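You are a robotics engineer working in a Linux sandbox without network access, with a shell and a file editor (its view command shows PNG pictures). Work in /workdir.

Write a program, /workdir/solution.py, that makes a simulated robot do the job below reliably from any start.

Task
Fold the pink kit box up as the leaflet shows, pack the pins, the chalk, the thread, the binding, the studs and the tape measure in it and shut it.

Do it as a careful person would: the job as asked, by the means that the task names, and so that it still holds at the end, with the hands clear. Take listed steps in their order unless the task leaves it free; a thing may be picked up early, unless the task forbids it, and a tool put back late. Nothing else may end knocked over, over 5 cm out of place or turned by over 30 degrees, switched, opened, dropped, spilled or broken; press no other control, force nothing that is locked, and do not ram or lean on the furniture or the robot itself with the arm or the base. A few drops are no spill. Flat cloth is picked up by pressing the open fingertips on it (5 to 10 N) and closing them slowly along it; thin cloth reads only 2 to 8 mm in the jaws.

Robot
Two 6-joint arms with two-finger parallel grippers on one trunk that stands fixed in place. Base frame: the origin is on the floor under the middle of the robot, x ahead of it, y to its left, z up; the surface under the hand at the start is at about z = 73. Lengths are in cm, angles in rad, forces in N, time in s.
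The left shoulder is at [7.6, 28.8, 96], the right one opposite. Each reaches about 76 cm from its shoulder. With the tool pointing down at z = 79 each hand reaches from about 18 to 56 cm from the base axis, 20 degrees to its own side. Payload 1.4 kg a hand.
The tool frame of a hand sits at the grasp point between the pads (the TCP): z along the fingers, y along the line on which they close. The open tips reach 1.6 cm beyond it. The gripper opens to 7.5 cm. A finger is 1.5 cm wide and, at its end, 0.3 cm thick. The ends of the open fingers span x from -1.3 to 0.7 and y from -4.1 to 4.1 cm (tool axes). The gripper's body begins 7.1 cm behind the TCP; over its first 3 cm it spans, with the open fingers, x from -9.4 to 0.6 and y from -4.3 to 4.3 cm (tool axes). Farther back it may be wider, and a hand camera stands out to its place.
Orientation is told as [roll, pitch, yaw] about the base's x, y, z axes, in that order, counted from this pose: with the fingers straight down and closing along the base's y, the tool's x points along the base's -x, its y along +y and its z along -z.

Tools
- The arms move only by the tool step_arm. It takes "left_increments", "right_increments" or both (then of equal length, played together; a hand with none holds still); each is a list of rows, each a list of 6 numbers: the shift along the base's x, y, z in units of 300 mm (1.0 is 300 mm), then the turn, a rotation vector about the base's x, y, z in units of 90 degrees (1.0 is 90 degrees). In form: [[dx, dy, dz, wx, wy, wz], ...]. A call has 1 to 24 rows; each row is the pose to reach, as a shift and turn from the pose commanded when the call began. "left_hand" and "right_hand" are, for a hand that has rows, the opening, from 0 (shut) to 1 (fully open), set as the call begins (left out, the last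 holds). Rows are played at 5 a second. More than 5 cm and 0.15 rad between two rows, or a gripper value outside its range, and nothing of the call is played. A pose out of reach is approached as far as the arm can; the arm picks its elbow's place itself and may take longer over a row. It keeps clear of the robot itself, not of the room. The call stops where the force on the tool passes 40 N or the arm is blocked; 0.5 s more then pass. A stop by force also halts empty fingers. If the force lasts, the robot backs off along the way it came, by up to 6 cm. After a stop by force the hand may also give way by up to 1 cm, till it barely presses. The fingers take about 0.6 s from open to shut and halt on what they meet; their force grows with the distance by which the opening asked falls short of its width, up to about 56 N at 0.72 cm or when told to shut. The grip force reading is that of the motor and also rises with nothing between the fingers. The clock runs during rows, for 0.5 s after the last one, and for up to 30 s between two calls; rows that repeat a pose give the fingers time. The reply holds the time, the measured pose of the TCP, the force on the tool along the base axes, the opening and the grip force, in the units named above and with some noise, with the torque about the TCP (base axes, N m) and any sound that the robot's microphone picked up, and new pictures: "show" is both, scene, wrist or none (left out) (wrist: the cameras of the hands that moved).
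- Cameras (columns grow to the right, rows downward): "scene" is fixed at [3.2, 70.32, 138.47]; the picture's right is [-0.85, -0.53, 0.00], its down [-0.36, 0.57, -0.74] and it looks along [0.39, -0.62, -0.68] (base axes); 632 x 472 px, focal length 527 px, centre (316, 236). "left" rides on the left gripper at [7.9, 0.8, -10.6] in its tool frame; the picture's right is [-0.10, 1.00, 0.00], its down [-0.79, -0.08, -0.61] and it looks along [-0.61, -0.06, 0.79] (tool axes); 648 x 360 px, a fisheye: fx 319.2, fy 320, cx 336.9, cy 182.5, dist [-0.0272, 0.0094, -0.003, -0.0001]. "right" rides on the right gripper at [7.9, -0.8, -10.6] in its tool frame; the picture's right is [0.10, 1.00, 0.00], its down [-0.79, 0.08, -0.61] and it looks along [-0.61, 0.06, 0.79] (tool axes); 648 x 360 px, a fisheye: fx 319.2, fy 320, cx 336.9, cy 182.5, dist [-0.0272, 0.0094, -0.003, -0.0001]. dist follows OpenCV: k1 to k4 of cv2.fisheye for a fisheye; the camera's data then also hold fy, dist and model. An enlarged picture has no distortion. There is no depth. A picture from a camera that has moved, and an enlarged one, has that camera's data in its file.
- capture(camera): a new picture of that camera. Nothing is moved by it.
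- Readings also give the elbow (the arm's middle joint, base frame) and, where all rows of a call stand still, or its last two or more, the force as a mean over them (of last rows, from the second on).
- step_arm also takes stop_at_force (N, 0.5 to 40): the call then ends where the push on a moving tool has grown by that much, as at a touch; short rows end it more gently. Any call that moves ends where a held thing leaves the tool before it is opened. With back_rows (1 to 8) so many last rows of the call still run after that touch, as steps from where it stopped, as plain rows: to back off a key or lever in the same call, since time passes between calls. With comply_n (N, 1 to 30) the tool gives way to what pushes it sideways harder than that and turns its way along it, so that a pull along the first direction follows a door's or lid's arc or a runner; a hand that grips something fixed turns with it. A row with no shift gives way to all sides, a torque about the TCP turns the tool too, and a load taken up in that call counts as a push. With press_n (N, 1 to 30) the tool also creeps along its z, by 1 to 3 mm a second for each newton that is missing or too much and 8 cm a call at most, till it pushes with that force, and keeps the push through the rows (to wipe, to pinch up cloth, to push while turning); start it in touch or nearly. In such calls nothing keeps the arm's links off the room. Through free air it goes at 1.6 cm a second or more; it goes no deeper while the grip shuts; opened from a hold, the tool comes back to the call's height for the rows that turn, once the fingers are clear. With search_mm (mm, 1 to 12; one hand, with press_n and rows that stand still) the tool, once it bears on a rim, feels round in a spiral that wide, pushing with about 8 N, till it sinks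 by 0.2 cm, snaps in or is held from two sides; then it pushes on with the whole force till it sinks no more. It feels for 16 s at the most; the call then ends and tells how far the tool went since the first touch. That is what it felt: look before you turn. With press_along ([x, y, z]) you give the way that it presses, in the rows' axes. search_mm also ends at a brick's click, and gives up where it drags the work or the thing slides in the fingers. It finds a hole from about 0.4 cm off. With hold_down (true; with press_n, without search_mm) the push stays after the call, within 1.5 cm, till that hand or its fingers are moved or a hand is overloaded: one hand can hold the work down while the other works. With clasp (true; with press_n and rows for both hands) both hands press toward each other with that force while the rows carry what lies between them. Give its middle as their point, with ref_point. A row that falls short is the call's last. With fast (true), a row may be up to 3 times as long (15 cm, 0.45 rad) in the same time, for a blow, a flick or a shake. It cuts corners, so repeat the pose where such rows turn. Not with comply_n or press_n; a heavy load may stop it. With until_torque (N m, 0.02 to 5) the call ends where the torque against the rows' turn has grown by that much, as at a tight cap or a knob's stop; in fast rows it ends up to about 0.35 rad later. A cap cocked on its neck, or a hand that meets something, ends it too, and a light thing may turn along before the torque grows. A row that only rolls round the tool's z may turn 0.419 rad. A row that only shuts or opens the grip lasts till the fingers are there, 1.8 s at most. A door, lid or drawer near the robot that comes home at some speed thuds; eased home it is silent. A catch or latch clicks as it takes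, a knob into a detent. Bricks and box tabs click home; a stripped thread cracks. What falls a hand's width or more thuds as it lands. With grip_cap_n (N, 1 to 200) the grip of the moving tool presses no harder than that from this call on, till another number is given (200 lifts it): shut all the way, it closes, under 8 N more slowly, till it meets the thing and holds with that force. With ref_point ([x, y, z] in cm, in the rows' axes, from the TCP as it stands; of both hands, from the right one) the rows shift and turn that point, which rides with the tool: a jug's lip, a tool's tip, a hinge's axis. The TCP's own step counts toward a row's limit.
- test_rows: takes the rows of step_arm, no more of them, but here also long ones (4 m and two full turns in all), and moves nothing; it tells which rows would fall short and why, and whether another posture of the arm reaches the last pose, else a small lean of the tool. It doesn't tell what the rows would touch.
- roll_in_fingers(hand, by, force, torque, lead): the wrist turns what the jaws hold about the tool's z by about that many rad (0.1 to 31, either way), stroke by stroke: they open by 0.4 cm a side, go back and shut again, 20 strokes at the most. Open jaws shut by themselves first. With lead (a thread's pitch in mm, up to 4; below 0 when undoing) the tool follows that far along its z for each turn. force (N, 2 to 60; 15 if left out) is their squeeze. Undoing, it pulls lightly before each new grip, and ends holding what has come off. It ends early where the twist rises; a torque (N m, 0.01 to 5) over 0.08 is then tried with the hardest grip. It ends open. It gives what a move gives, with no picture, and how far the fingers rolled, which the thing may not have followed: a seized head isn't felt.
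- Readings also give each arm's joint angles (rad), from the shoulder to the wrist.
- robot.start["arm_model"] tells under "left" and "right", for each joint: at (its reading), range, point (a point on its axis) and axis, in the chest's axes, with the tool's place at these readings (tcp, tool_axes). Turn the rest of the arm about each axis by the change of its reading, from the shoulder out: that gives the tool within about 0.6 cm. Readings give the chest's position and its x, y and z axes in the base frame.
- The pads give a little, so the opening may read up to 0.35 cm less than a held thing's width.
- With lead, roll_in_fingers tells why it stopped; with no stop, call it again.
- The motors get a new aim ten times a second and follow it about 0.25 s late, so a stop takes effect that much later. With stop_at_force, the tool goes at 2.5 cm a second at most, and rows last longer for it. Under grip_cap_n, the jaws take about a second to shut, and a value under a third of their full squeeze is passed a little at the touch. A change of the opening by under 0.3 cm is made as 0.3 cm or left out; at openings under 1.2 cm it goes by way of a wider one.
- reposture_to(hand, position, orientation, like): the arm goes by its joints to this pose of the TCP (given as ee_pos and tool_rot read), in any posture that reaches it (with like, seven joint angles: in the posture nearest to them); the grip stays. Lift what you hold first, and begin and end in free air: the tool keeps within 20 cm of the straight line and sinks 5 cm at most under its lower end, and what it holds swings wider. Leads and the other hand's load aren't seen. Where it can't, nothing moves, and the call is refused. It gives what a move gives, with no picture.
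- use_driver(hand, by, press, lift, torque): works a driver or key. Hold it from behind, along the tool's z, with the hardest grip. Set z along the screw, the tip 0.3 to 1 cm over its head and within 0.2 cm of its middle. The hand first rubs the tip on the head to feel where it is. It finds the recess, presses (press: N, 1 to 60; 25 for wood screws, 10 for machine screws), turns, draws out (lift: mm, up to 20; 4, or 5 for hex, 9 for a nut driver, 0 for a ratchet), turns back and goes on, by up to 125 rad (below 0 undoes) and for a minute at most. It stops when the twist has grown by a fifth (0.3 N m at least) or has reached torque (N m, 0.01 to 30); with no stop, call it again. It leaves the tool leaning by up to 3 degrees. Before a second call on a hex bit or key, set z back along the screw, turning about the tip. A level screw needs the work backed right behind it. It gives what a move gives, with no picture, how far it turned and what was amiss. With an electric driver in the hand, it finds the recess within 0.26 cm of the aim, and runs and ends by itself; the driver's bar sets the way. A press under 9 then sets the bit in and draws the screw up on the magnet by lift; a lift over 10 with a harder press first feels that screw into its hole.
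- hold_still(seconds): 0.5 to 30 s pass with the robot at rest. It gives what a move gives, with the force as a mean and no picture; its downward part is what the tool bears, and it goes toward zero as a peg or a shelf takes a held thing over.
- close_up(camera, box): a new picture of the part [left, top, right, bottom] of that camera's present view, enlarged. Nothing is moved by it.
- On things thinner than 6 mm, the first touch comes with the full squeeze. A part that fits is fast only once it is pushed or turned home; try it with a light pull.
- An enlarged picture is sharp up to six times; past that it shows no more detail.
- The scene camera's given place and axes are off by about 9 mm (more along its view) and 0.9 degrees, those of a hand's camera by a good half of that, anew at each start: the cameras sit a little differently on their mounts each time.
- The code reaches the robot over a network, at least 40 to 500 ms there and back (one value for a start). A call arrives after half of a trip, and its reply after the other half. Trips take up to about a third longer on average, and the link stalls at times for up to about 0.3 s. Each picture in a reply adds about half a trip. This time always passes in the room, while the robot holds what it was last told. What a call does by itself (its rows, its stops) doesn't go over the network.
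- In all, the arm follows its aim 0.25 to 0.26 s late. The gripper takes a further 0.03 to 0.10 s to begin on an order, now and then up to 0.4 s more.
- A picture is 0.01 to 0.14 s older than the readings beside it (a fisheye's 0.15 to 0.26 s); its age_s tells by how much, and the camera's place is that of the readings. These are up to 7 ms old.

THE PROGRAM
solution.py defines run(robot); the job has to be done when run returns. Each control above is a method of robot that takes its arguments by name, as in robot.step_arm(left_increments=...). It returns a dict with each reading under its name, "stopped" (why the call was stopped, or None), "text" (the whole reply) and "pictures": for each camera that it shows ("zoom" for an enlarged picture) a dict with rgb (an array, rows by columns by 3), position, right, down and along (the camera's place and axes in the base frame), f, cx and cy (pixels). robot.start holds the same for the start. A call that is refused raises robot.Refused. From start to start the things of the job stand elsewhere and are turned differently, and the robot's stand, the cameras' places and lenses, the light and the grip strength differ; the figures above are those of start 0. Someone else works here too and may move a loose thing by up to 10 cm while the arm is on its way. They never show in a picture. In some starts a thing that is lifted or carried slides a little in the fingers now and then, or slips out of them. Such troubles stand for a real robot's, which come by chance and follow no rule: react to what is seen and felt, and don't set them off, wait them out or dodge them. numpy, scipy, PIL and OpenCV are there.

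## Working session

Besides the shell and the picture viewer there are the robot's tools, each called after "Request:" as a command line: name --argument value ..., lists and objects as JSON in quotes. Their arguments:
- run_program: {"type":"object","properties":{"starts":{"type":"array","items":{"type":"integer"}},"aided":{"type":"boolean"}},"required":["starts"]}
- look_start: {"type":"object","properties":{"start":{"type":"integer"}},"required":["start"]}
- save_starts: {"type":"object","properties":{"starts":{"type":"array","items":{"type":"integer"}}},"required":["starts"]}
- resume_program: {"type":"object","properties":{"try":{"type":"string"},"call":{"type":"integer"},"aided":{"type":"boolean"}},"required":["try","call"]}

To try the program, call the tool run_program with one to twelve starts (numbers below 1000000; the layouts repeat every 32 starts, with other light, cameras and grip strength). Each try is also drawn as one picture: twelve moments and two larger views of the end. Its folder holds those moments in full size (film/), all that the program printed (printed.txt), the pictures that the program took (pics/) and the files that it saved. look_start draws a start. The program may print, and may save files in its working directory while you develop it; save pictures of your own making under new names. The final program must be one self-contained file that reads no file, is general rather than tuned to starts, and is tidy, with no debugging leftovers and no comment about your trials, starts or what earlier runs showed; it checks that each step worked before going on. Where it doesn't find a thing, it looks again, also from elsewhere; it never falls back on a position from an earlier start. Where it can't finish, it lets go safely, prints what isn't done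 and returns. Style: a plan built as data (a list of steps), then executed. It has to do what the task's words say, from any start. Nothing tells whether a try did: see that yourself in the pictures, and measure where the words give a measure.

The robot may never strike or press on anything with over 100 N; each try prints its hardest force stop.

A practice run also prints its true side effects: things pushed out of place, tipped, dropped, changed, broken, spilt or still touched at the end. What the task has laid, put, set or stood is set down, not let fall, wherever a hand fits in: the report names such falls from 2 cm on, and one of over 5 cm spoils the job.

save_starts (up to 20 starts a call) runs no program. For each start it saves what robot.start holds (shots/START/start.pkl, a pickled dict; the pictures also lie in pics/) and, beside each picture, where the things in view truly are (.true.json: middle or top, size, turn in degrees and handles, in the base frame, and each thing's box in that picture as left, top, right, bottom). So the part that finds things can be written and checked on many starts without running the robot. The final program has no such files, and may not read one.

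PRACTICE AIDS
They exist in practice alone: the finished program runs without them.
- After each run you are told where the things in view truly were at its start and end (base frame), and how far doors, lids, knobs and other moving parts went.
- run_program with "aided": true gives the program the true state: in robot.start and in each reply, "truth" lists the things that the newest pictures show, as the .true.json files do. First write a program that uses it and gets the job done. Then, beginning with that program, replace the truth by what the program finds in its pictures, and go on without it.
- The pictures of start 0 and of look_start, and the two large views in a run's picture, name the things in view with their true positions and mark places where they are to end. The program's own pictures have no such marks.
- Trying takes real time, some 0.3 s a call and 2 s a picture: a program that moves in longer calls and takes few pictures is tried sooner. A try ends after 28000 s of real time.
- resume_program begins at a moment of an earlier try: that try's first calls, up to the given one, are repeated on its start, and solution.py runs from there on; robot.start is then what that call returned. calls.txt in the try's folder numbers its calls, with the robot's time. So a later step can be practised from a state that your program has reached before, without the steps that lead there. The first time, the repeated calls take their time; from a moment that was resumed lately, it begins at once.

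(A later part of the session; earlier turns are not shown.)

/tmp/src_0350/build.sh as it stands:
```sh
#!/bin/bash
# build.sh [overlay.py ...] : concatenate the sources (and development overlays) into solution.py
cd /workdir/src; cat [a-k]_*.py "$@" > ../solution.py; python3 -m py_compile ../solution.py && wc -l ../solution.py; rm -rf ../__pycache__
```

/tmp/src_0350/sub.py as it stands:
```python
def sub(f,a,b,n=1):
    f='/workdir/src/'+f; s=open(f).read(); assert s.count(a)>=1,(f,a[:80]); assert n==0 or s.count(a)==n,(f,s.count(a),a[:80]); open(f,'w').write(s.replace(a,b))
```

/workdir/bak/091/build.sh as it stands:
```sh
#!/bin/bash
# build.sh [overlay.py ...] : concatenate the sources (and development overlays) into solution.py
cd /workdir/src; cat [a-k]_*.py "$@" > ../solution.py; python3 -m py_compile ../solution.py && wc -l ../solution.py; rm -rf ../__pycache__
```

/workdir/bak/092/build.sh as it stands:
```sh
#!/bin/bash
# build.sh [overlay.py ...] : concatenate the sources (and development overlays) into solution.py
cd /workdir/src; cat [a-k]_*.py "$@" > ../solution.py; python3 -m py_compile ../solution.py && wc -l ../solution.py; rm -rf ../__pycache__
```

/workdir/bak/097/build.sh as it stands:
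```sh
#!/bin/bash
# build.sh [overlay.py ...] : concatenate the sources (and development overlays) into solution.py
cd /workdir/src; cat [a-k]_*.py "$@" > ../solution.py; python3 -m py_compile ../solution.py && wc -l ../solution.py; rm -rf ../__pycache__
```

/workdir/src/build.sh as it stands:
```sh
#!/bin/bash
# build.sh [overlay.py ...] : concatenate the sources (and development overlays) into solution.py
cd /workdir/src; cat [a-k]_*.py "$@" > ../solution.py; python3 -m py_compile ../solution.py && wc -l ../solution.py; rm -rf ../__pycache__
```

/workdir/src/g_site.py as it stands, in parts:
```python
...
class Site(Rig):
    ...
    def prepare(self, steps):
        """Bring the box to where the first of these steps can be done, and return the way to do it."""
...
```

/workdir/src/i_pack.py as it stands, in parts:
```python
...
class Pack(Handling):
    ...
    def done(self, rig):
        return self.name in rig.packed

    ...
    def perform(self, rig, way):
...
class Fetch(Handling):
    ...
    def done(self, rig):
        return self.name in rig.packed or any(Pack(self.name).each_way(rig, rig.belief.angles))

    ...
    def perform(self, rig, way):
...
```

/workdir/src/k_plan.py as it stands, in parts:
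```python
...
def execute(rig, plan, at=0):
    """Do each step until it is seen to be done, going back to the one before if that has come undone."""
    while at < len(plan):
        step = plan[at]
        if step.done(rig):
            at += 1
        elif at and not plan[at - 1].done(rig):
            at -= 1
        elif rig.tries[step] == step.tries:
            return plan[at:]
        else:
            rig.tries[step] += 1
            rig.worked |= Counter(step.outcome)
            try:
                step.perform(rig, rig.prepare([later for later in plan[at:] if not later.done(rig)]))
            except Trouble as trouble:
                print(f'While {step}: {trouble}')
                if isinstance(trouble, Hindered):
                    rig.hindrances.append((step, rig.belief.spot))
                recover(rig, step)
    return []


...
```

```bash
cd /workdir && cat src/f_rig.py
```

```text
# ---------------------------------------------------------------- moving and looking

@dataclass(frozen=True)
class Aim:
    """A pose for a tool, and the force with which it is to press there, at a point given in its own frame."""
    pose: np.ndarray
    force: np.ndarray = field(default_factory=lambda: 0 * UP)
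    point: np.ndarray = field(default_factory=lambda: TIP * UP)

    def within(self, T):
        return Aim(T @ self.pose, T[..., :3, :3] @ self.force, self.point)

    def shifted(self, by):
        return Aim(pose(self.pose[..., :3, 3] + by, self.pose[..., :3, :3]))

    def backed(self, by):
        return self.shifted(-by * self.pose[..., :3, 2])

    def leaning(self, hand):
        point = dot(self.pose[..., :3, :3], self.point[..., None, :]) + self.pose[..., :3, 3]
        return leaned(hand, joints(hand, self.pose), point, self.force)

    def command(self, hand):
        return self.leaning(hand)[0] if self.force.any() else joints(hand, self.pose)


def stacked(aims):
    return np.array([aim.pose for aim in aims])


def read_pose(reply, hand):
    return pose(reply[hand + '_ee_pos'], Rotation.from_euler('xyz', reply[hand + '_tool_rot']).as_matrix() @ FINGERS_DOWN)


def spaced(*counts):
    """Even shares up to 1, at least as many as each of these counts."""
    count = np.ceil(max(1, *counts))
    return np.arange(1, count + 1) / count


def apart(a, b):
    """About how far the box's corners move between two spots."""
    return norm(a[..., :2] - b[:2]) + 0.25 * abs(wrap(a[..., 2] - b[2]))


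def as_rows(start, poses):
    return (twist_to(start, poses) / ([30] * 3 + [np.pi / 2] * 3)).tolist()


class Arm:
    """What one arm was last told, all in terms of its own readings."""

    def __init__(self, hand, reply):
        self.hand = hand
        self.drag, self.trim = np.zeros((2, 6))
        self.restart(reply, doubt=0)

    def restart(self, reply, doubt=1):
        """Take the pose read for the command. After a stop that is in doubt, for the arm has eased since."""
        self.command, self.doubt = read_pose(reply, self.hand), doubt
        self.aim = Aim(self.command)

    def learn(self, reached):
        """Put the miss at the end of a move through free air down to the command, as far as that is in doubt, else to the joints."""
        self.command = twisted(self.command, self.doubt * twist_to(self.aim.pose, reached))
        q = within_limits(joints(self.hand, self.aim.pose))
        miss = q - joints(self.hand, reached)
        # The bend of an elbow that is almost straight hardly moves the tool, so its miss tells little.
        miss -= np.interp(q[2], (0.45, 0.7), (1, 0)) * miss[2] * BENDING
        self.trim = np.clip(self.trim + 0.5 * (1 - self.doubt) * np.clip(miss, -0.03, 0.03), -0.03, 0.03)
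        self.doubt *= 0.6

    def fell_short(self, text, path, commands):
        """The command has ended part way along the row that the reply names."""
        row, *lack = map(float, re.search(r'\(row (\d+):.*?short by ([\d.]+) cm and ([\d.]+) rad', text).groups())
        poses = np.array([[self.command, self.aim.pose], *zip(commands, stacked(path))])
        steps = twist_to(poses[int(row) - 1], poses[int(row)])
        weights = np.array([1, 20])
        lengths = weights * norm(steps[0].reshape(2, 3))
        share = np.clip(1 - weights * lack @ lengths / (lengths @ lengths + 1e-9), 0, 1)
        self.command, aim = twisted(poses[int(row) - 1], share * steps)
        self.aim, self.doubt = Aim(aim), 1

    def rows(self, aims, pace, rest):
        """The aims on the way through these, and the poses to command for them, ahead of the joints' friction."""
        path = []
        for start, end in zip([self.aim] + aims, aims):
            step = twist_to(start.pose, end.pose)
            far = np.array([step, twist_to(*(chain(self.hand, aim.command(self.hand))[0] for aim in (start, end)))])
            point = end.point if end.force.any() else start.point
            path += [Aim(twisted(start.pose, t * step), start.force + t * (end.force - start.force), point)
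                     for t in spaced(norm(far[:, :3]).max() / pace, norm(far[:, 3:]).max() / 0.115)]
        path += path[-1:] * rest
        aims, commands = [], [self.command]
        for aim, change in zip(path, np.diff([joints(self.hand, aim.pose) for aim in [self.aim] + path], axis=0)):
            self.drag = np.clip(self.drag + change / 0.003, -1, 1)
            q = within_limits(aim.command(self.hand) + FRICTION * self.drag + self.trim)
            step = twist_to(commands[-1], off_the_trunk(self.hand, chain(self.hand, q)[0]))
            shares = spaced(norm(step[:3]) / 4.8, norm(step[3:]) / 0.145)
            aims += [aim] * len(shares)
            commands += list(twisted(commands[-1], np.outer(shares, step)))
        return aims, np.array(commands[1:])


class Rig:
    """The robot together with what is believed about it and the box."""

    def __init__(self, robot):
        self.robot, self.reply = robot, robot.start
        self.arms = {hand: Arm(hand, robot.start) for hand in HANDS}
        self.belief, self.worked = Belief(), Counter()
        self.room, self.things, self.packed = None, {}, {}
        self.clicks, self.refused = 0, []

    @property
    def frame(self):
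        return lying(self.belief.spot)

    def tool(self, hand):
        return self.belief.true_tool(hand, read_pose(self.reply, hand))

    def local(self, hand):
        """A tool's pose in the box's frame."""
        return np.linalg.inv(self.frame) @ self.tool(hand)

    def width(self, hand):
        return self.reply[hand + '_grip_width']

    def call(self, name, **arguments):
        try:
            reply = getattr(self.robot, name)(**arguments)
        except self.robot.Refused as refusal:
            raise Trouble(f'refused: {refusal}')
        if 'left_ee_pos' in reply:
            for hand in HANDS:
                travel = joints(hand, read_pose(reply, hand)) - joints(hand, read_pose(self.reply, hand))
                self.belief.arm_moved(hand, abs(travel).sum())
            self.reply = reply
        self.clicks += len(re.findall('click', reply['text']))
        if 'would meet' in reply['text']:
            self.refused.append(self.tool('right'))
        return reply

    def wait(self, seconds):
        self.call('hold_still', seconds=seconds)

    def move(self, hand, aims, pace=3.6, width=None, cap=None, rest=1, free=False):
        """Take a tool through aims in the base frame, at so many cm a row. A free move touches nothing, and is corrected."""
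        arm = self.arms[hand]
        aims = [replace(aim, pose=self.belief.read_tool(hand, aim.pose)) for aim in aims] or [arm.aim]
        options = {} if width is None else {hand + '_hand': float(np.clip(width / JAWS, 0, 1))}
        options.update({} if cap is None else {'grip_cap_n': cap})
        self.pursue(arm, aims, pace, rest, options)
        for again in (True, True, False) if free else ():
            reached = read_pose(self.reply, hand)
            arm.learn(reached)
            if not again or norm((reached - arm.aim.pose)[:3, 3]) < 0.6:
                break
            self.pursue(arm, [arm.aim], pace, 2, {})

    def pursue(self, arm, aims, pace, rest, options):
        for _ in range(4):
            aims = aims and self.play(arm, *arm.rows(aims, pace, rest), options)

    def play(self, arm, path, commands, options):
        """Send the rows. Card that shifts in the jaws may stop a call; then return the aims that are left."""
        for first in range(0, len(path), 24):
            before = self.reply
            reply = self.call('step_arm', **{arm.hand + '_increments': as_rows(arm.command, commands[first:first + 24])}, **options)
            if not reply['stopped'] and 'short' not in reply['text']:
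                arm.aim, arm.command = path[first:first + 24][-1], commands[first:first + 24][-1]
                continue
            if not reply['stopped']:
                arm.fell_short(reply['text'], path[first:], commands[first:])
                raise Hindered('the arm fell short')
            other = self.arms[OTHER[arm.hand]]
            holding = other.aim
            arm.restart(reply)
            other.restart(before)
            if holding.force.any():
                with suppress(Halted):
                    self.pursue(other, [holding], 1, 1, {})
            if 'held thing' not in reply['stopped']:
                raise Halted(reply['stopped'])
            return path[first + int(re.search(r'row (\d+)', reply['stopped']).group(1)) - 1:]
        return []

    def follow(self, hand, aims, **options):
        """As move, with aims in the box's frame."""
        self.move(hand, [aim.within(self.frame) for aim in aims], **options)

    def grip(self, hand, width, cap=None, rest=2):
        self.move(hand, [], width=width, cap=cap, rest=rest)

    def feel_card(self, complaint):
        """Make sure that the left hand's shut jaws have one sheet of card between them."""
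        if not 0.05 < self.width('left') < 0.7:
            raise Trouble(complaint)

    def room_gap(self, middles, radii):
        return self.room.gap(middles, radii, max((thing.size[2] for name, thing in THINGS.items() if name not in self.packed), default=0))

    def clearances(self, hand, T):
        """For poses of a tool: its gaps to the trunk, the other arm, the table, the box and the surroundings."""
        at = arm_balls(hand, T)
        gaps = [trunk_gap(hand, T) - 0.5, arms_gap(hand, T, self.tool(OTHER[hand])) - 1.5, (at[..., 2] - ARM_RADII).min(-1) - TABLE]
        if self.room:
            gaps += [(card_gap(self.belief.frames(), at) - ARM_RADII).min(-1), self.room_gap(balls(hand, T), BALLS[:, 3])]
        return np.array(gaps)

    def flight(self, hand, goal, floor):
        """The room to spare and the aims for a way through free air, by higher postures where the direct one is too tight."""
        offsets = self.belief.x[SLOT[hand][:6]]
        start, end = within_limits(joints(hand, self.tool(hand)) - offsets) + offsets, joints(hand, goal)

        def raised(q, reach, height):
            ahead = np.array([np.cos(q[0]), -SIGN[hand] * np.sin(q[0]), 0])
            place = SHOULDER[hand] * (1, 1, 0) + reach * ahead + height * UP
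            return np.r_[joints(hand, pose(place, axes_of(-UP, -ahead)))[:5], q[5]]

        def lifted(height, back=0):
            return [joints(hand, Aim(T).backed(back).shifted(height * UP).pose) for T in (self.tool(hand), goal)]

        highs = (30, 86), (30, 93), (24, 93), (24, 102), (30, 106)
        detours = [[], lifted(4), lifted(9), lifted(2, 8)] + [[raised((start + end) / 2, *high)] for high in highs]
        detours += [[first, raised(first, *high), raised(last, *high), last] for first, last in (lifted(3), lifted(2, 8)) for high in highs]
        best = None
        for detour in detours:
            stops = [start, *detour, end]
            q = np.concatenate([np.linspace(a, b, int(abs(b - a).max() / 0.07) + 2)[1:] for a, b in zip(stops, stops[1:])])
            path = chain(hand, np.r_[[start], q])[0]
            gaps = self.clearances(hand, path)
            gaps[2] -= floor
            ends = gaps[:, [0, -1], None] - 0.3
            away = norm(path[:, :3, 3] - path[[0, -1], None, :3, 3])
            wanted = np.maximum(np.minimum(ends.min(1), 2), np.minimum((ends + 0.3 * away).min(1), 0.5))
            comfort = np.clip(wanted - gaps, 0, np.maximum(wanted - 0.5, 0))
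            spare = min((gaps - wanted + 0.7 * comfort).min(), 30 * joint_room(q[:-1] - offsets).min(initial=1))
            if best is None or spare > best[0]:
                best = spare, [Aim(T) for T in path[1:]]
            if spare >= 0:
                break
        return best

    def fly(self, hand, goal, width=None, floor=0):
        spare, path = self.flight(hand, goal, floor)
        if spare < -1.5:
            raise Hindered(f'no free way for the {hand} arm')
        self.move(hand, path, width=width, rest=2, free=True)

    def parked(self, hand):
        return norm(twist_to(self.tool(hand), PARKED[hand])[:3]) < 5

    def park(self, hand):
        """Take an arm out of the way, after the other one if that is idle and hinders it."""
        if self.parked(hand):
            return
        if not self.parked(OTHER[hand]) and not self.arms[OTHER[hand]].aim.force.any():
            own, other = (self.flight(arm, PARKED[arm], 0)[0] for arm in (hand, OTHER[hand]))
            if own < min(0, other):
                self.fly(OTHER[hand], PARKED[OTHER[hand]])
        self.fly(hand, PARKED[hand])

    def picture(self, camera):
        view = View.of(camera, self.call('capture', camera=camera)['pictures'][camera])
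        tool = None if camera == 'scene' else read_pose(self.reply, camera)
        true = self.belief.true_view(view, tool)
        hidden = np.any([true.fingers(self.tool(hand), self.width(hand)) if hand == camera
                         else true.cover(arm_balls(hand, self.tool(hand)), ARM_RADII) for hand in HANDS], 0)
        return Shot(view, tool, hidden, np.where(hidden, np.nan, pinkness(view.rgb)))

    @staticmethod
    def search(priors, shots):
        """The best fit of the box to these pictures, wherever it lies, if it is folded as in one of the priors."""
        guesses = []
        for prior, shot in product(priors, shots):
            near = prior.spot[:2] if prior.spot.any() else np.array([40.0, 0])
            for spot in likely_spots(prior.true_view(shot.view, shot.tool), shot.pink, prior.angles, near):
                guesses.append(prior.copy())
                guesses[-1].expect_spot(spot)
        return Fit.best(sorted(guesses, key=lambda guess: sum(shot.overlap(guess) for shot in shots) @ (-1, 1))[:8], shots)

    def see(self, shots, doubts=()):
        """Measure the box, also trying out other angles (doubts) for some creases. Return how far it had shifted."""
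        before = self.belief.copy()
        before.loosen(0.15, 0.4, 1.5)
        guesses = [before] + [before.supposing(doubt) for doubt in doubts]
        fit = Fit.best(guesses, shots).mended(shots, self.worked)
        if not fit.holds(0.65, 0.85):
            shots = [self.picture('scene')] + [shot for shot in shots if shot.view.camera != 'scene']
            for guess in guesses:
                guess.loosen(0.5, 1.5, 3)
            fit = Fit.best(guesses, shots).mended(shots, self.worked)
        if not fit.holds(0.65, 0.85):
            found = self.search(guesses, shots).mended(shots, self.worked)
            wanted = 0.6 if apart(found.belief.spot, before.spot) < 16 else 0.72
            fit = found if found.holds(wanted, 0.88, 100) and found.score > fit.score else fit
        if not fit.holds(0.5, 0.82):
            raise Trouble('the box is not to be made out')
        self.belief = fit.belief
        return apart(self.belief.spot, before.spot)

    def look(self, *cameras, doubts=()):
        return self.see([self.picture(camera) for camera in cameras], doubts)
```

```bash
cd /workdir && cat src/j_lid.py
```

```text
# ---------------------------------------------------------------- shutting the lid

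def lid_point(total, along=LID):
    """A point on the lid, as (y, z) of the box, when lid and back wall share this angle as they do of themselves."""
    return (HALF_WIDTH, CARD / 2) + WALL * polar(np.interp(total, (0, 60, 105), (0, 48, 90))) + along * polar(total)


def lid_angles(total):
    wall = float(np.interp(total, (0, 60, 105), (0, 48, 90)))
    return {'back wall': wall, 'lid': total - wall}


def behind(facing, x=0):
    return Section((x, 0), (0, 1), facing)


def before(facing, x=0):
    return Section((x, 0), (0, -1), facing)


@dataclass(frozen=True)
class SquareEars(Step):
    """Turn a back ear that has been brushed outward square again, for it would pin the back wall down."""
    tries = 6
    TO = 100

    def __str__(self):
        return 'squaring the back ears'

    @staticmethod
    def worst(angles):
        return min('left back ear', 'right back ear', key=angles.get)

    def done(self, rig):
        angles = rig.belief.angles
        return angles[self.worst(angles)] >= 83 - rig.lenience(self) or angles['back wall'] > 15

    def ways(self, rig, angles):
        ear = Ear(self.worst(angles))
        return [Way((ear, facing), ear.aims(angles, facing, self.TO)) for facing in (-1, 1)]

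    def perform(self, rig, way):
        ear, facing = way.choice
        rig.approach('left', way.left[0], 3, way)
        ear.turn(rig, facing, self.TO, 89, 2)
        rig.look('left')


@dataclass(frozen=True)
class CreaseLid(Step):
    """Lift the lid by its flap, then push it upright from behind, while the other hand presses on what is packed."""
    tries = 3
    outcome = {'back wall': 50, 'lid': 15}
    halfway = [lid_angles(total) for total in (0, 25, 50, 75)]

    def __str__(self):
        return 'raising the back wall'

    def done(self, rig):
        return rise(rig.belief.angles, 'lid') >= 55

    @staticmethod
    def lifting(grasp, total):
        flap = total + grasp.rest + 4
        return replace(grasp.section, origin=(0, 0)).tip(lid_point(total) + grasp.radius * polar(flap), 90 - flap)

    @staticmethod
    def pushing(section, total, back=0.0):
        """The flank of the shut fingers against the lid's edge, their tips well behind the lid."""
        tilt = np.interp(total, (16, 40, 100, 180), (15, 25, 35, 10))
        flank, depth = max(total, 109 - tilt), np.interp(total, (16, 25, 85, 120), (4.5, 5.7, 3.4, 4))
        return section.tip(lid_point(total) - depth * polar(flank) + (0.4 + back) * polar(flank - 90), tilt)

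    def ways(self, rig, angles):
        """Only such as leave the box where it can be shut, for it is hard to move once the lid is up."""
        ways = []
        for shut, pitch in product(Shut().ways(rig, angles), (0, 15, -15, 30, -30)):
            section = shut.choice[0]
            grasp = Grasp(Section.across('lid flap', section.facing, pitch), FLAP, angles['lid flap'])
            aims = [self.pushing(section, 20, 1.5), self.pushing(section, 120), self.pushing(section, 62, 3).backed(6),
                    self.lifting(grasp, 66)]
            press = before(-section.facing, THINGS['studs'].slot[0]).tip((-THINGS['studs'].slot[1], 2.1), 28, force=(0, -10))
            if body_gap(stacked(grasp.aims()), angles, CARD, ['lid', 'lid flap']).min() > 0.1:
                ways.append(Way((section, grasp), shut.left + grasp.aims() + aims, shut.right + [press.shifted(7 * UP), press],
                                abs(pitch) / 100, stance=press.shifted(0)))
        return ways

    def perform(self, rig, way):
        section = way.choice[0]
        rig.hold_down(way, 10)
        if rise(rig.belief.angles, 'lid') < 16:
            self.lift(rig, way)
        total = rise(rig.belief.angles, 'lid')
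        if total < 16:
            raise Trouble('the lid has not come up')
        start = self.pushing(section, total, 1.5)
        rig.fly('left', start.shifted(9 * UP + 2 * Y).within(rig.frame).pose, 0)
        rig.follow('left', [start.shifted(3 * UP + Y), start], pace=2, free=True)
        rig.follow('left', [self.pushing(section, angle) for angle in np.linspace(total, 120, 24)], pace=1)
        rig.wait(12)
        rig.follow('left', [self.pushing(section, angle) for angle in np.linspace(120, 62, 10)], pace=2)
        rig.follow('left', [self.pushing(section, 62, 3), self.pushing(section, 62, 3).backed(6)], pace=2)
        rig.lift_holder(way)
        rig.belief.expect(self.outcome, 8)
        rig.look('right', 'scene', doubts=[lid_angles(total)])

    def lift(self, rig, way):
        rig.approach('left', way.choice[1].above(), 3.3, way)
        if not SquareEars().done(rig):
            raise Trouble('a back ear stands out')
        grasp = replace(way.choice[1], rest=rig.belief.angles['lid flap'])
        grasp.take(rig)
        rig.follow('left', [self.lifting(grasp, total) for total in np.linspace(0, 66, 12)])
        rig.wait(15)
        rig.follow('left', [self.lifting(grasp, total) for total in np.linspace(66, 30, 6)])
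        rig.grip('left', 3)
        rig.follow('left', [self.lifting(grasp, 30).backed(6)], pace=2, rest=2)
        rig.belief.expect(lid_angles(28))
        rig.look('left', 'scene', doubts=[lid_angles(0)])


@dataclass(frozen=True)
class Shut(Step):
    """The left hand brings the lid over; the right straddles its front edge, bends the flap in and presses it home."""
    tries = 4
    outcome = {'back wall': 89, 'lid': 91, 'lid flap': 86}
    SPRUNG = [{'back wall': wall, 'lid': lid, 'lid flap': 50} for wall, lid in ((55, 48), (83, 62), (86, 78))]
    halfway = [outcome, *SPRUNG, lid_angles(75), lid_angles(100)]
    KEPT = 153
    # The lid's and the flap's angle, and how far down the flap the outer fingertip is.
    TUCK = (66, 66, 3.4), (66, 82, 3.2), (66, 96, 3), (67, 106, 2.9), (69, 109, 2.8), (73, 108, 2.8), (78, 107, 2.7)

    def __str__(self):
        return 'shutting the lid'

    def done(self, rig):
        return rise(rig.belief.angles, 'lid') > 173

    @staticmethod
    def keeping(section, total, force=0):
        """The open jaws with one tip on the lid and the other behind the back wall."""
        tip = lid_point(total, 6.3) + 0.4 * polar(total - 90)
        tilt = min(52, np.degrees(np.arccos(min(1, (8.55 - tip[0]) / JAWS)))) if total > 120 else 52
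        return section.tip(tip, tilt, -JAWS / 2, force * polar(total + 90))

    def entering(self, section, total):
        return self.keeping(section, total).backed(4).shifted(3 * Y)

    @staticmethod
    def on_lid(lid, back=2.5):
        return (-HALF_WIDTH, WALL + CARD / 2) + (LID - back) * polar(90 - lid) + CARD / 2 * polar(180 - lid)

    def pressing(self, section, lid, tilt, width):
        return section.tip(self.on_lid(lid), tilt, -width / 2)

    def straddling(self, section, lid, flap, radius):
        """One fingertip on the lid and the other on the flap: the aim and the opening."""
        tip = self.on_lid(lid, 0) + radius * polar(90 - lid - flap) + CARD / 2 * (polar(180 - lid - flap) - polar(180 - lid))
        across = tip - self.on_lid(lid)
        return section.tip(tip, -np.degrees(np.arctan2(across[1], across[0])), norm(across) / 2), norm(across)

    def ways(self, rig, angles):
        ways = []
        for facing in (1, -1):
            back, front = behind(facing), before(-facing, facing)
            left = [self.entering(back, 50), self.keeping(back, 50), self.keeping(back, 110, 4), self.keeping(back, self.KEPT, 4)]
            right = [front.tip((10.3, 9), 50), front.tip((8.5, 3.9), 50), self.pressing(front, 54, 15, JAWS).shifted(3 * UP),
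                     self.straddling(front, *self.TUCK[3])[0], self.pressing(front, 94, 0, 5)]
            ways.append(Way((back, front), left, right))
        return ways

    def perform(self, rig, way):
        back, front = way.choice
        self.bring_over(rig, way)
        self.tuck(rig, front)
        rig.wait(15)
        kept, pressed = self.keeping(back, self.KEPT), self.pressing(front, 91, 0, rig.width('right'))
        rig.follow('left', [kept.shifted(Y + 2 * UP), kept.shifted(4 * Y + 9 * UP)], pace=1.5)
        rig.follow('right', [pressed.shifted(3 * UP), pressed.shifted(13 * UP - 3 * Y)], pace=1.5)
        rig.wait(5)
        rig.belief.expect(self.outcome, 4)
        rig.belief.loosen(0.5, 1, 0)
        rig.look('right', 'left', 'scene', doubts=self.SPRUNG)

    def bring_over(self, rig, way):
        """Push the lid over, with the right hand's fingers before the front wall so that the box does not slide."""
        back, front = way.choice
        rig.approach('right', way.right[0], 0, way)
        rig.follow('right', [front.tip((10.3, 3.9), 50)], pace=2, free=True)
        rig.follow('right', [way.right[1]], pace=0.7)
        total = min(rise(rig.belief.angles, 'lid') - 6, 130)
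        rig.fly('left', self.entering(back, total).within(rig.frame).pose, JAWS)
        rig.follow('left', [self.keeping(back, total)], pace=1.5)
        rig.follow('left', [self.keeping(back, angle, np.interp(angle, (65, 100), (0, 3))) for angle in np.linspace(total, self.KEPT, 24)])
        rig.follow('right', [front.tip((12.3, 5), 50), front.tip((16.3, 14), 30)], pace=2)
        rig.follow('right', [way.right[2].shifted(-6 * Y), way.right[2]], width=JAWS, free=True)
        rig.belief.expect({'back wall': 90, 'lid': self.KEPT - 90})
        rig.look('right', 'scene')

    def tuck(self, rig, front):
        """The box gives way with the left hand's tip behind it, and the right hand makes up for that and for its own lag."""
        lag = 0 * UP

        def steer(aim, width):
            give = carried(rig.local('left'), [(0, s * JAWS / 2, TIP) for s in (1, -1)])[:, 1].max() + 0.1 - HALF_WIDTH
            aim = aim.shifted(np.clip(give, 0, 2) * Y)
            rig.follow('right', [aim.shifted(lag)], pace=0.5, width=width, cap=200, rest=2)
            miss = (aim.pose - rig.local('right'))[:3, 3]
            lag[:] = np.clip(lag + 0.9 * miss, -2, 2)
            return -miss[2]

        rig.follow('right', [self.pressing(front, lid, tilt, JAWS) for lid, tilt in np.linspace((54, 15), (66, 10), 4)], pace=1.5)
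        steer(*self.straddling(front, 66, min(rig.belief.angles['lid flap'], 60) - 10, 3.5))
        for stage in self.TUCK:
            aim, width = self.straddling(front, *stage)
            steer(aim, width)
        if steer(*self.straddling(front, 82, 101, 1.8)) > 0.9:
            raise Trouble('the flap has come down on the front wall')
        lag[:] = 0
        for lid, tilt, width in ((85, 8, 3.6), (88, 0, 5), (91, 0, 5), (91, 0, 5)):
            steer(self.pressing(front, lid, tilt, width), width)
```

```bash
cd /workdir/src && python3 - <<'EOF'
from sub import sub
sub('k_plan.py', """                step.perform(rig, rig.prepare([later for later in plan[at:] if not later.done(rig)]))
            except Trouble as trouble:
""", """                step.perform(rig, rig.prepare([step] + [later for later in plan[at + 1:] if not later.done(rig)]))
            except Exception as trouble:
""")
sub('k_plan.py', """    except Trouble as trouble:
        left = [f'everything ({trouble})']
""", """    except Exception as trouble:
        left = [f'the job as a whole ({trouble})']
""")
EOF
cat a_base.py; grep -n "execute\|prepare" z_dev.py
```

```text
"""Fold the pink kit box, pack the six things into it and shut it.

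Lengths are in cm, forces in N, and angles in degrees except for the arms' joints.
A pose is a 4 x 4 matrix; most functions also take stacks of them.
"""
import re
from collections import Counter
from contextlib import suppress
from copy import copy
from dataclasses import dataclass, field, replace
from functools import cached_property, lru_cache, reduce
from itertools import groupby, product

import cv2
import numpy as np
from scipy import ndimage, sparse
from scipy.optimize import least_squares
from scipy.sparse.csgraph import dijkstra
from scipy.spatial.transform import Rotation

TABLE = 73.0
HANDS = ('left', 'right')
SIGN = {'left': 1, 'right': -1}
OTHER = {'left': 'right', 'right': 'left'}
X, Y, UP = np.eye(3)


class Trouble(Exception):
    """A step went wrong and has to be looked at again."""


class Halted(Trouble):
    """An arm met too much resistance."""


class Hindered(Trouble):
    """An arm cannot go the way that was planned for it."""


# ---------------------------------------------------------------- geometry

def dot(a, b):
    return np.einsum('...i,...i->...', a, b)


def norm(v):
    return np.sqrt(dot(v, v))


def unit(v):
    return v / (norm(v)[..., None] + 1e-12)


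def polar(angle):
    return np.stack([np.cos(np.radians(angle)), np.sin(np.radians(angle))], -1)


def wrap(angle):
    return (angle + 180) % 360 - 180


def turned(rotvec):
    return Rotation.from_rotvec(rotvec).as_matrix()


def rot(axis, angle):
    return turned(np.radians(angle) * np.asarray(axis, float))


def pose(place, axes):
    place, axes = np.asarray(place, float), np.asarray(axes, float)
    result = np.zeros(np.broadcast_shapes(place.shape[:-1], axes.shape[:-2]) + (4, 4))
    result[..., :3, :3], result[..., :3, 3], result[..., 3, 3] = axes, place, 1
    return result


def axes_of(z, x):
    """Axes with the given z, and with x as near as it can be to the given one."""
    z = unit(np.asarray(z, float))
    x = unit(x - z * dot(x, z)[..., None])
    return np.stack([x, np.cross(z, x), z], -1)


def lying(spot):
    """The pose of something that lies on the table at (x, y, yaw)."""
    spot = np.asarray(spot, float)
    (c, s), zero = np.moveaxis(polar(spot[..., 2]), -1, 0), 0 * spot[..., 0]
    return pose(np.stack([spot[..., 0], spot[..., 1], zero + TABLE], -1),
                axes_of(np.stack([zero, zero, zero + 1], -1), np.stack([c, s, zero], -1)))


def carried(T, points):
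    """Points given in the frame T, in the outer frame."""
    return np.asarray(points, float) @ np.swapaxes(T[..., :3, :3], -1, -2) + T[..., None, :3, 3]


def twisted(T, twist):
    """The pose T shifted by twist[:3] and turned about its own origin by twist[3:]."""
    return pose(T[..., :3, 3] + twist[..., :3], turned(twist[..., 3:]) @ T[..., :3, :3])


def twist_to(start, end):
    turn = end[..., :3, :3] @ np.swapaxes(start[..., :3, :3], -1, -2)
    return np.concatenate([end[..., :3, 3] - start[..., :3, 3], Rotation.from_matrix(turn).as_rotvec()], -1)


# ---------------------------------------------------------------- the arms

SHOULDER = {hand: np.array([6.0, 30.0 * SIGN[hand], 96.0]) for hand in HANDS}
NECK, UPPER, FORE, WRIST, HAND, CRANK = 2.0, 26.4, 25.22, 7.4, 16.65, 4.35
ELBOW_BEND = 0.24
TIP = 1.6
JAWS = 7.5
LIMITS = np.array([[-2.58, 3.02], [-1.536, 2.059], [0.36, 3.054], [-1.536, 1.536], [0.035, 3.107], [-2.059, 2.059]]).T
STIFFNESS = np.array([8000, 8000, 8000, 1000, 1000, 1000.0])
FRICTION = np.radians([0.13, 0.33, 0.3, 0.25, 0.2, 0.28])
LINK_MASS = np.array([1.47, 0.98, 0.47, 0.4, 0.75])
BENDING = np.array([0, -0.5, 1, -0.5, 0, 0])
MAX_LEAN = 8.7
FINGERS_DOWN = np.diag([-1.0, 1.0, -1.0])

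# Balls (x, y, z, radius) in the tool frame that wrap the open gripper, its wrist and its camera.
BALLS = np.array([(x, s * y, z, r) for s in (1, -1) for x, y, z, r in (
    (0, 4, 0.4, 1.6), (-1, 4, -3, 2.5), (-0.8, 4.7, -5.9, 2.8), (-4.6, 4.4, -4.8, 2.7), (-7.9, 4.95, -6.65, 2.5))]
    + [(-CRANK, 0, -9, 4.5), (-CRANK, 0, -13, 3.3), (-CRANK, 0, -HAND, 3.4),
       (8.6, 0.8, -12.4, 2.2), (4.8, 0, -12.4, 1.7), (1, 0, -13, 1.8)])
BEAM_MIDDLE, BEAM_HALF = np.array([0, 0, 82.8]), np.array([15.4, 43, 3])


def joints(hand, T):
    """The joint angles that put the tool at T; out of reach, the elbow's lies beyond its limit."""
    x, z = T[..., :3, 0], T[..., :3, 2]
    wrist = T[..., :3, 3] - HAND * z - CRANK * x - SHOULDER[hand]
    ahead = unit(wrist * (1, 1, 0))
    across = np.cross(UP, ahead)
    sideways = dot(z, across)
    link = unit(z - across * sideways[..., None])
    end = wrist - WRIST * link
    out, up = dot(end, ahead) - NECK, end[..., 2]
    span = np.hypot(out, up) + 1e-9
    upper = np.arctan2(up, out) + np.arccos(np.clip((UPPER ** 2 + span ** 2 - FORE ** 2) / (2 * UPPER * span), -1, 1))
    fore = np.arctan2(up - UPPER * np.sin(upper), out - UPPER * np.cos(upper))
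    pitch = np.arctan2(link[..., 2], dot(link, ahead))
    pitch = np.where(pitch > 1.6, pitch - 2 * np.pi, pitch)
    x0 = np.cross(across, link)
    return np.stack([-SIGN[hand] * np.arctan2(ahead[..., 1], ahead[..., 0]), np.pi / 2 - upper,
                     ELBOW_BEND + upper - fore, fore - pitch - ELBOW_BEND,
                     np.pi / 2 + SIGN[hand] * np.arcsin(np.clip(sideways, -1, 1)),
                     -SIGN[hand] * np.arctan2(dot(x, np.cross(z, x0)), dot(x, x0))], -1)


def chain(hand, q):
    """The tool's pose, and a point and the axis of each joint, at the joint angles q."""
    s, q = SIGN[hand], np.moveaxis(q, -1, 0)[..., None]
    ahead = X * np.cos(q[0]) - s * Y * np.sin(q[0])
    across = np.cross(UP, ahead)
    pitches = np.pi / 2 - np.cumsum([q[1], q[2] - ELBOW_BEND, q[3] + ELBOW_BEND], 0)
    upper, fore, link = ahead * np.cos(pitches) + UP * np.sin(pitches)
    points = SHOULDER[hand] + np.cumsum([0 * ahead, NECK * ahead, UPPER * upper, FORE * fore, WRIST * link, 0 * ahead], 0)
    z = link * np.sin(q[4]) - s * across * np.cos(q[4])
    x0 = np.cross(across, link)
    x = x0 * np.cos(q[5]) - s * np.cross(z, x0) * np.sin(q[5])
    axes = [0 * ahead - s * UP, across, across, across, -s * x0, -s * z]
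    return pose(points[5] + HAND * z + CRANK * x, axes_of(z, x)), np.stack(list(points), -2), np.stack(axes, -2)


PARKED = {hand: chain(hand, np.array([0.0, -0.2, 1.75, 0.85, np.pi / 2, 0]))[0] for hand in HANDS}


def leaned(hand, q, point, force):
    """The joint angles to command so that the soft arm, held at q, presses with this force at this point.

    Also how far beyond the tool the whole force takes the command; no more than MAX_LEAN of that is given.
    """
    T, points, axes = chain(hand, q)
    give = dot(np.cross(axes, point[..., None, :] - points), force[..., None, :]) / STIFFNESS
    shift = norm(chain(hand, q + give)[0][..., :3, 3] - T[..., :3, 3])
    return q + give * np.minimum(1, MAX_LEAN / (shift + 1e-9))[..., None], shift


def balls(hand, T):
    return carried(T, BALLS[:, :3] * (1, SIGN[hand], 1))


def box_distance(offsets):
    return norm(np.maximum(offsets, 0)) + np.minimum(reduce(np.maximum, np.moveaxis(offsets, -1, 0)), 0)


def trunk_gap(hand, T):
    """The gap between the gripper and the robot's beam and shoulders."""
    at = balls(hand, T)
    beam = box_distance(abs(at - BEAM_MIDDLE) - BEAM_HALF)
    shoulder = box_distance(np.stack([np.hypot(at[..., 0] - 7, abs(at[..., 1]) - 30) - 5.8, abs(at[..., 2] - 96) - 10], -1))
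    return (np.minimum(beam, shoulder) - BALLS[:, 3]).min(-1)


def off_the_trunk(hand, T):
    """The pose T, shifted away from the trunk if the robot would refuse it as too near."""
    for _ in range(3):
        gap, *beside = trunk_gap(hand, twisted(T, 0.1 * np.eye(4, 6, -1)))
        T = twisted(T, np.r_[unit(np.array(beside) - gap) * max(0, 0.6 - gap), 0, 0, 0])
    return T


def joint_room(q):
    return np.minimum(q - LIMITS[0], LIMITS[1] - q).min(-1)


def within_limits(q):
    """Joint angles that the arm can take; an elbow that is too straight bends without tilting the hand."""
    q = q + max(0, LIMITS[0, 2] + 0.005 - q[2]) * BENDING
    return np.clip(q, LIMITS[0] + 0.005, LIMITS[1] - 0.005)


MOTOR = 3.3
ARM_RADII = np.r_[BALLS[:, 3], MOTOR, MOTOR, np.full(14, 3.6)]


def motor_balls(hand, points, axes):
    """The middles of the balls that wrap the motor standing out from the wrist, given the arm's joints."""
    return points[..., 4:5, :] + SIGN[hand] * axes[..., 4:5, :] * np.array([[4.5], [7]])


def arm_balls(hand, T):
    """The middles of the balls that wrap the whole arm; their sizes are ARM_RADII."""
    _, points, axes = chain(hand, joints(hand, T))
    stops = np.r_[np.linspace(1.1, 1.85, 6), np.linspace(2, 3, 7), 3.5]
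    links = np.maximum(0, 1 - abs(stops[:, None] - np.arange(6))) @ points
    return np.concatenate([balls(hand, T), motor_balls(hand, points, axes), links], -2)


def arms_gap(hand, T, other_T):
    """The gap between one arm with its tool at T and the other with its tool at other_T."""
    own, other = arm_balls(hand, T), arm_balls(OTHER[hand], other_T)
    return (norm(own[..., None, :] - other[..., None, :, :]) - ARM_RADII[:, None] - ARM_RADII).min((-1, -2))


def finger_slice(height, width, count=2):
    """Points on the inner and outer faces of both fingers, so far above their tips."""
    back = np.interp(height, (0, 1.05, 3.25, 5.2, 6.2, 6.65), (-0.65, -1.35, -3.35, -5.35, -7.35, -9.4))
    return np.array([[(x, s * (width / 2 + y), TIP - height) for x in np.linspace(back, 0.6, count)
                      for y in (0, 0.25 + 0.344 * min(height, 6.7))] for s in (1, -1)])


@lru_cache
def gripper_skin(width):
    """Points (x, y, z, radius) on the gripper, opened this wide, from 2.5 cm above its tips on."""
    skin = [(*point, 0) for height, count in ((3, 4), (4, 4), (5, 5), (5.8, 6), (6.65, 8), (7.8, 8))
            for point in finger_slice(height, width, count).reshape(-1, 3)]
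    skin += [(x, y, TIP - h, 0) for x in np.linspace(-9.4, 0.6, 7) for y in np.linspace(-4.4, 4.4, 5) for h in (8.4, 10.3)]
    skin += [(-CRANK, 0, TIP - h, 3) for h in (13, 16, 19, 22)] + [(x, 0, -12.2, 1) for x in (0, 1.5, 3, 4.5, 6)]
    return np.array(skin + [(8.3, 0, -12, 2.6)])

54:_prepare, _slide, _execute, _survey, _plan = Site.prepare, Site.slide, execute, Bench.survey, best_plan
55:def dev_prepare(self, steps):
58:    save(self, at, self.plan); t = self.reply['time']; way = _prepare(self, steps); c = way.choice
64:def dev_execute(rig, plan):
67:    return _execute(rig, plan, DEV.get('at', DEV['resume']['at']) if DEV['resume'] else 0)
68:Site.prepare, Site.slide, execute = dev_prepare, dev_slide, dev_execute
102:_prep2 = Site.prepare
103:def dev_prepare2(self, steps):
107:Site.prepare = dev_prepare2
```

```bash
cd /workdir && src/build.sh && cp solution.py bak/final_123.py && python3 -m pyflakes solution.py 2>/dev/null | head
```

```text
2671 ../solution.py
```

Request:
run_program --starts '[180,181,182,183,184,185,186,187,188,189,190,191]'

```text
start 180: the program ran to its end; ended at 1657 s after 658 calls; force stops 0; side effects: none; picture: runs/123_start180/film.png
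truly, at the start (base frame, cm): pink kit box middle [39.4, 11.8, 73.1], turned -82.0 degrees; pins middle [38.1, -27.7, 74.8], turned -168.0 degrees; pink kit box inside top [39.6, 11.8, 73.3], turned -82.0 degrees; chalk middle [27.4, -20.1, 74.7], turned -178.0 degrees; thread middle [35.7, -9.9, 74.8], turned -164.0 degrees; binding middle [26.2, -11.2, 74.8], turned -175.0 degrees; studs middle [28.6, -29.0, 74.8], turned -172.0 degrees; tape measure middle [36.7, -18.8, 74.8], turned -172.0 degrees; pink kit box right front ear middle [30.6, -2.6, 73.1], turned to -0.0 degrees (shut 90.0, open 0.0); pink kit box wall top middle [26.2, 10.0, 73.1], turned to -0.0 degrees (shut 90.0, open 0.0); pink kit box front wall middle [28.9, 10.4, 73.1], turned to -0.0 degrees (shut 90.0, open 0.0); pink kit box inner wall middle [23.6, 9.6, 73.1], turned to -0.0 degrees (shut 90.0, open 0.0); pink kit box right side middle [41.2, -1.1, 73.1], turned to 0.0 degrees (shut 90.0, open 0.0); pink kit box left front ear middle [27.0, 23.3, 73.1], turned to -0.0 degrees (shut 90.0, open 0.0); small work board middle [32.2, -19.4, 73.4], turned -172.0 degrees; pink kit box left side middle [37.6, 24.8, 73.1], turned to 0.0 degrees (shut 90.0, open 0.0)
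truly, at the end (base frame, cm): pink kit box middle [39.7, 9.6, 73.1], turned 12.0 degrees; pink kit box inside top [39.6, 9.8, 73.3], turned 12.0 degrees; pink kit box back wall middle [38.0, 17.7, 75.6], turned to 87.5 degrees (shut 90.0, open 0.0); pink kit box lid middle [39.5, 10.3, 77.6], turned to 94.9 degrees (shut 90.0, open 0.0); pink kit box left back ear middle [30.3, 15.7, 75.6], turned to 89.4 degrees (shut 90.0, open 0.0); small work board middle [32.2, -19.5, 73.4], turned -172.0 degrees; pink kit box right side middle [50.1, 11.7, 75.6], turned to 89.7 degrees (shut 90.0, open 0.0); pink kit box left lid wing middle [29.6, 8.0, 75.8], turned to 92.0 degrees (shut 90.0, open 0.0); pink kit box left side middle [29.2, 7.5, 75.6], turned to 89.6 degrees (shut 90.0, open 0.0); pink kit box wall top middle [41.2, 1.9, 78.0], turned to 83.5 degrees (shut 90.0, open 0.0); pink kit box inner wall middle [41.2, 2.3, 75.7], turned to 95.6 degrees (shut 90.0, open 0.0); pink kit box front wall middle [41.3, 1.6, 75.6], turned to 89.4 degrees (shut 90.0, open 0.0)
truly, parts that move: pink kit box right front ear turns from 90 (shut) to 0 (open) degrees: -0 at the start, -19.7 to 154.5 on the way, 89.6 at the end; pink kit box wall top turns from 90 (shut) to 0 (open) degrees: -0 at the start, -0.2 to 85 on the way, 83.5 at the end; pink kit box front wall turns from 90 (shut) to 0 (open) degrees: -0 at the start, -0.2 to 90.6 on the way, 89.4 at the end; pink kit box inner wall turns from 90 (shut) to 0 (open) degrees: -0 at the start, -0.1 to 126.7 on the way, 95.6 at the end; pink kit box right side turns from 90 (shut) to 0 (open) degrees: 0 at the start, 0 to 144.6 on the way, 89.7 at the end; pink kit box left front ear turns from 90 (shut) to 0 (open)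 degrees: -0 at the start, -18.9 to 147.5 on the way, 89.6 at the end; pink kit box left side turns from 90 (shut) to 0 (open) degrees: 0 at the start, 0 to 144.3 on the way, 89.6 at the end; pink kit box left back ear turns from 90 (shut) to 0 (open) degrees: 0 at the start, -19.3 to 147.5 on the way, 89.4 at the end
The box is folded, packed and shut.

start 181: the program ran to its end; ended at 1692 s after 651 calls; force stops 0; side effects: none; picture: runs/123_start181/film.png
truly, at the start (base frame, cm): pink kit box middle [43.5, 19.1, 73.1], turned 28.0 degrees; pins middle [41.3, -17.6, 74.8], turned -73.0 degrees; pink kit box inside top [43.5, 19.2, 73.3], turned 28.0 degrees; chalk middle [34.7, -28.9, 74.7], turned -83.0 degrees; thread middle [23.8, -21.6, 74.8], turned -69.0 degrees; binding middle [25.9, -31.0, 74.8], turned -80.0 degrees; studs middle [43.5, -26.9, 74.8], turned -77.0 degrees; tape measure middle [32.6, -19.8, 74.8], turned -77.0 degrees; small work board middle [33.6, -24.3, 73.4], turned -77.0 degrees; pink kit box left front ear middle [37.1, 3.5, 73.1], turned to -0.0 degrees (shut 90.0, open 0.0); pink kit box left side middle [32.0, 13.0, 73.1], turned to 0.0 degrees (shut 90.0, open 0.0); pink kit box left back ear middle [27.1, 22.3, 73.1], turned to 0.0 degrees (shut 90.0, open 0.0); pink kit box front wall middle [48.5, 9.8, 73.1], turned to -0.0 degrees (shut 90.0, open 0.0); pink kit box wall top middle [49.8, 7.3, 73.1], turned to -0.0 degrees (shut 90.0, open 0.0); pink kit box inner wall middle [51.1, 5.0, 73.1], turned to -0.0 degrees (shut 90.0, open 0.0); pink kit box back wall middle [38.6, 28.4, 73.1], turned to -0.0 degrees (shut 90.0, open 0.0)
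truly, at the end (base frame, cm): pink kit box middle [36.1, 12.7, 73.1], turned -2.0 degrees; pink kit box back wall middle [36.4, 21.0, 75.6], turned to 87.5 degrees (shut 90.0, open 0.0); pink kit box lid middle [36.2, 13.4, 77.6], turned to 94.8 degrees (shut 90.0, open 0.0); small work board middle [33.6, -24.2, 73.4], turned -77.0 degrees; pink kit box left back ear middle [28.4, 20.8, 75.6], turned to 89.4 degrees (shut 90.0, open 0.0); pink kit box right lid wing middle [46.3, 12.9, 75.8], turned to 92.9 degrees (shut 90.0, open 0.0); pink kit box right side middle [46.8, 12.4, 75.6], turned to 89.6 degrees (shut 90.0, open 0.0); pink kit box left lid wing middle [26.0, 13.4, 75.8], turned to 92.1 degrees (shut 90.0, open 0.0); pink kit box wall top middle [35.9, 4.9, 78.0], turned to 81.5 degrees (shut 90.0, open 0.0); pink kit box left side middle [25.5, 13.0, 75.6], turned to 89.7 degrees (shut 90.0, open 0.0); pink kit box inner wall middle [35.9, 5.2, 75.7], turned to 97.6 degrees (shut 90.0, open 0.0); pink kit box front wall middle [35.9, 4.5, 75.6], turned to 89.5 degrees (shut 90.0, open 0.0); kit box leaflet middle [74.8, 25.5, 86.3], turned -77.0 degrees
truly, parts that move: pink kit box left front ear turns from 90 (shut) to 0 (open) degrees: -0 at the start, -18.2 to 147.7 on the way, 89.6 at the end; pink kit box left side turns from 90 (shut) to 0 (open) degrees: 0 at the start, 0 to 144.1 on the way, 89.7 at the end; pink kit box left back ear turns from 90 (shut) to 0 (open) degrees: 0 at the start, -18.6 to 145.7 on the way, 89.4 at the end; pink kit box front wall turns from 90 (shut) to 0 (open) degrees: -0 at the start, -0.2 to 90.6 on the way, 89.5 at the end; pink kit box wall top turns from 90 (shut) to 0 (open) degrees: -0 at the start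, -1.6 to 83.4 on the way, 81.5 at the end; pink kit box inner wall turns from 90 (shut) to 0 (open) degrees: -0 at the start, -0.1 to 128 on the way, 97.6 at the end; pink kit box back wall turns from 90 (shut) to 0 (open) degrees: -0 at the start, -1.2 to 90.5 on the way, 87.5 at the end; pink kit box lid turns from 90 (shut) to 0 (open) degrees: 0 at the start, -0.3 to 94.8 on the way, 94.8 at the end
The box is folded, packed and shut.

start 182: the program ran to its end; ended at 1800 s after 712 calls; force stops 0; side effects: none; picture: runs/123_start182/film.png
truly, at the start (base frame, cm): pink kit box middle [51.9, 24.2, 73.1], turned -15.0 degrees; pins middle [47.0, -24.7, 74.8], turned 176.0 degrees; pink kit box inside top [51.9, 24.4, 73.3], turned -15.0 degrees; chalk middle [38.9, -14.4, 74.7], turned 166.0 degrees; thread middle [49.7, -6.9, 74.8], turned 180.0 degrees; binding middle [40.2, -5.5, 74.8], turned 169.0 degrees; studs middle [37.5, -23.3, 74.8], turned 172.0 degrees; tape measure middle [48.2, -15.8, 74.8], turned 172.0 degrees; pink kit box left front ear middle [36.5, 17.1, 73.1], turned to -0.0 degrees (shut 90.0, open 0.0); small work board middle [43.6, -15.1, 73.4], turned 172.0 degrees; pink kit box left side middle [39.2, 27.5, 73.1], turned to 0.0 degrees (shut 90.0, open 0.0); pink kit box front wall middle [49.2, 14.0, 73.1], turned to -0.0 degrees (shut 90.0, open 0.0); pink kit box wall top middle [48.5, 11.3, 73.1], turned to -0.0 degrees (shut 90.0, open 0.0); pink kit box inner wall middle [47.8, 8.7, 73.1], turned to -0.0 degrees (shut 90.0, open 0.0); pink kit box left back ear middle [41.9, 37.7, 73.1], turned to 0.0 degrees (shut 90.0, open 0.0); pink kit box back wall middle [54.5, 34.4, 73.1], turned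 to -0.0 degrees (shut 90.0, open 0.0)
truly, at the end (base frame, cm): pink kit box lid middle [30.1, 19.7, 77.7], turned to 94.4 degrees (shut 90.0, open 0.0); pink kit box right side middle [40.8, 20.0, 75.6], turned to 89.6 degrees (shut 90.0, open 0.0); pink kit box back wall middle [29.4, 27.2, 75.6], turned to 87.5 degrees (shut 90.0, open 0.0); pink kit box wall top middle [30.9, 11.1, 78.0], turned to 80.9 degrees (shut 90.0, open 0.0); small work board middle [43.6, -15.1, 73.4], turned 172.0 degrees; pink kit box left back ear middle [21.5, 26.0, 75.6], turned to 89.4 degrees (shut 90.0, open 0.0); pink kit box inner wall middle [30.9, 11.5, 75.7], turned to 98.2 degrees (shut 90.0, open 0.0); pink kit box front wall middle [30.9, 10.8, 75.6], turned to 89.5 degrees (shut 90.0, open 0.0); pink kit box left lid wing middle [20.0, 18.5, 75.8], turned to 92.3 degrees (shut 90.0, open 0.0); pink kit box left side middle [19.5, 18.0, 75.6], turned to 89.6 degrees (shut 90.0, open 0.0)
truly, parts that move: pink kit box left front ear turns from 90 (shut) to 0 (open) degrees: -0 at the start, -17.3 to 147.6 on the way, 89.6 at the end; pink kit box left side turns from 90 (shut) to 0 (open) degrees: 0 at the start, 0 to 143.7 on the way, 89.6 at the end; pink kit box front wall turns from 90 (shut) to 0 (open) degrees: -0 at the start, -0.2 to 90.6 on the way, 89.5 at the end; pink kit box wall top turns from 90 (shut) to 0 (open) degrees: -0 at the start, -0.7 to 82.3 on the way, 80.9 at the end; pink kit box inner wall turns from 90 (shut) to 0 (open) degrees: -0 at the start, -0.1 to 125.5 on the way, 98.2 at the end; pink kit box left back ear turns from 90 (shut) to 0 (open) degrees: 0 at the start, -17.6 to 147.1 on the way, 89.4 at the end; pink kit box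 back wall turns from 90 (shut) to 0 (open) degrees: -0 at the start, -1.7 to 90.5 on the way, 87.5 at the end; pink kit box left lid wing turns from 90 (shut) to 0 (open) degrees: 0 at the start, 0 to 156.2 on the way, 92.3 at the end
The box is folded, packed and shut.

start 183: the program ran to its end; ended at 1772 s after 721 calls; force stops 0; side effects: none; picture: runs/123_start183/film.png
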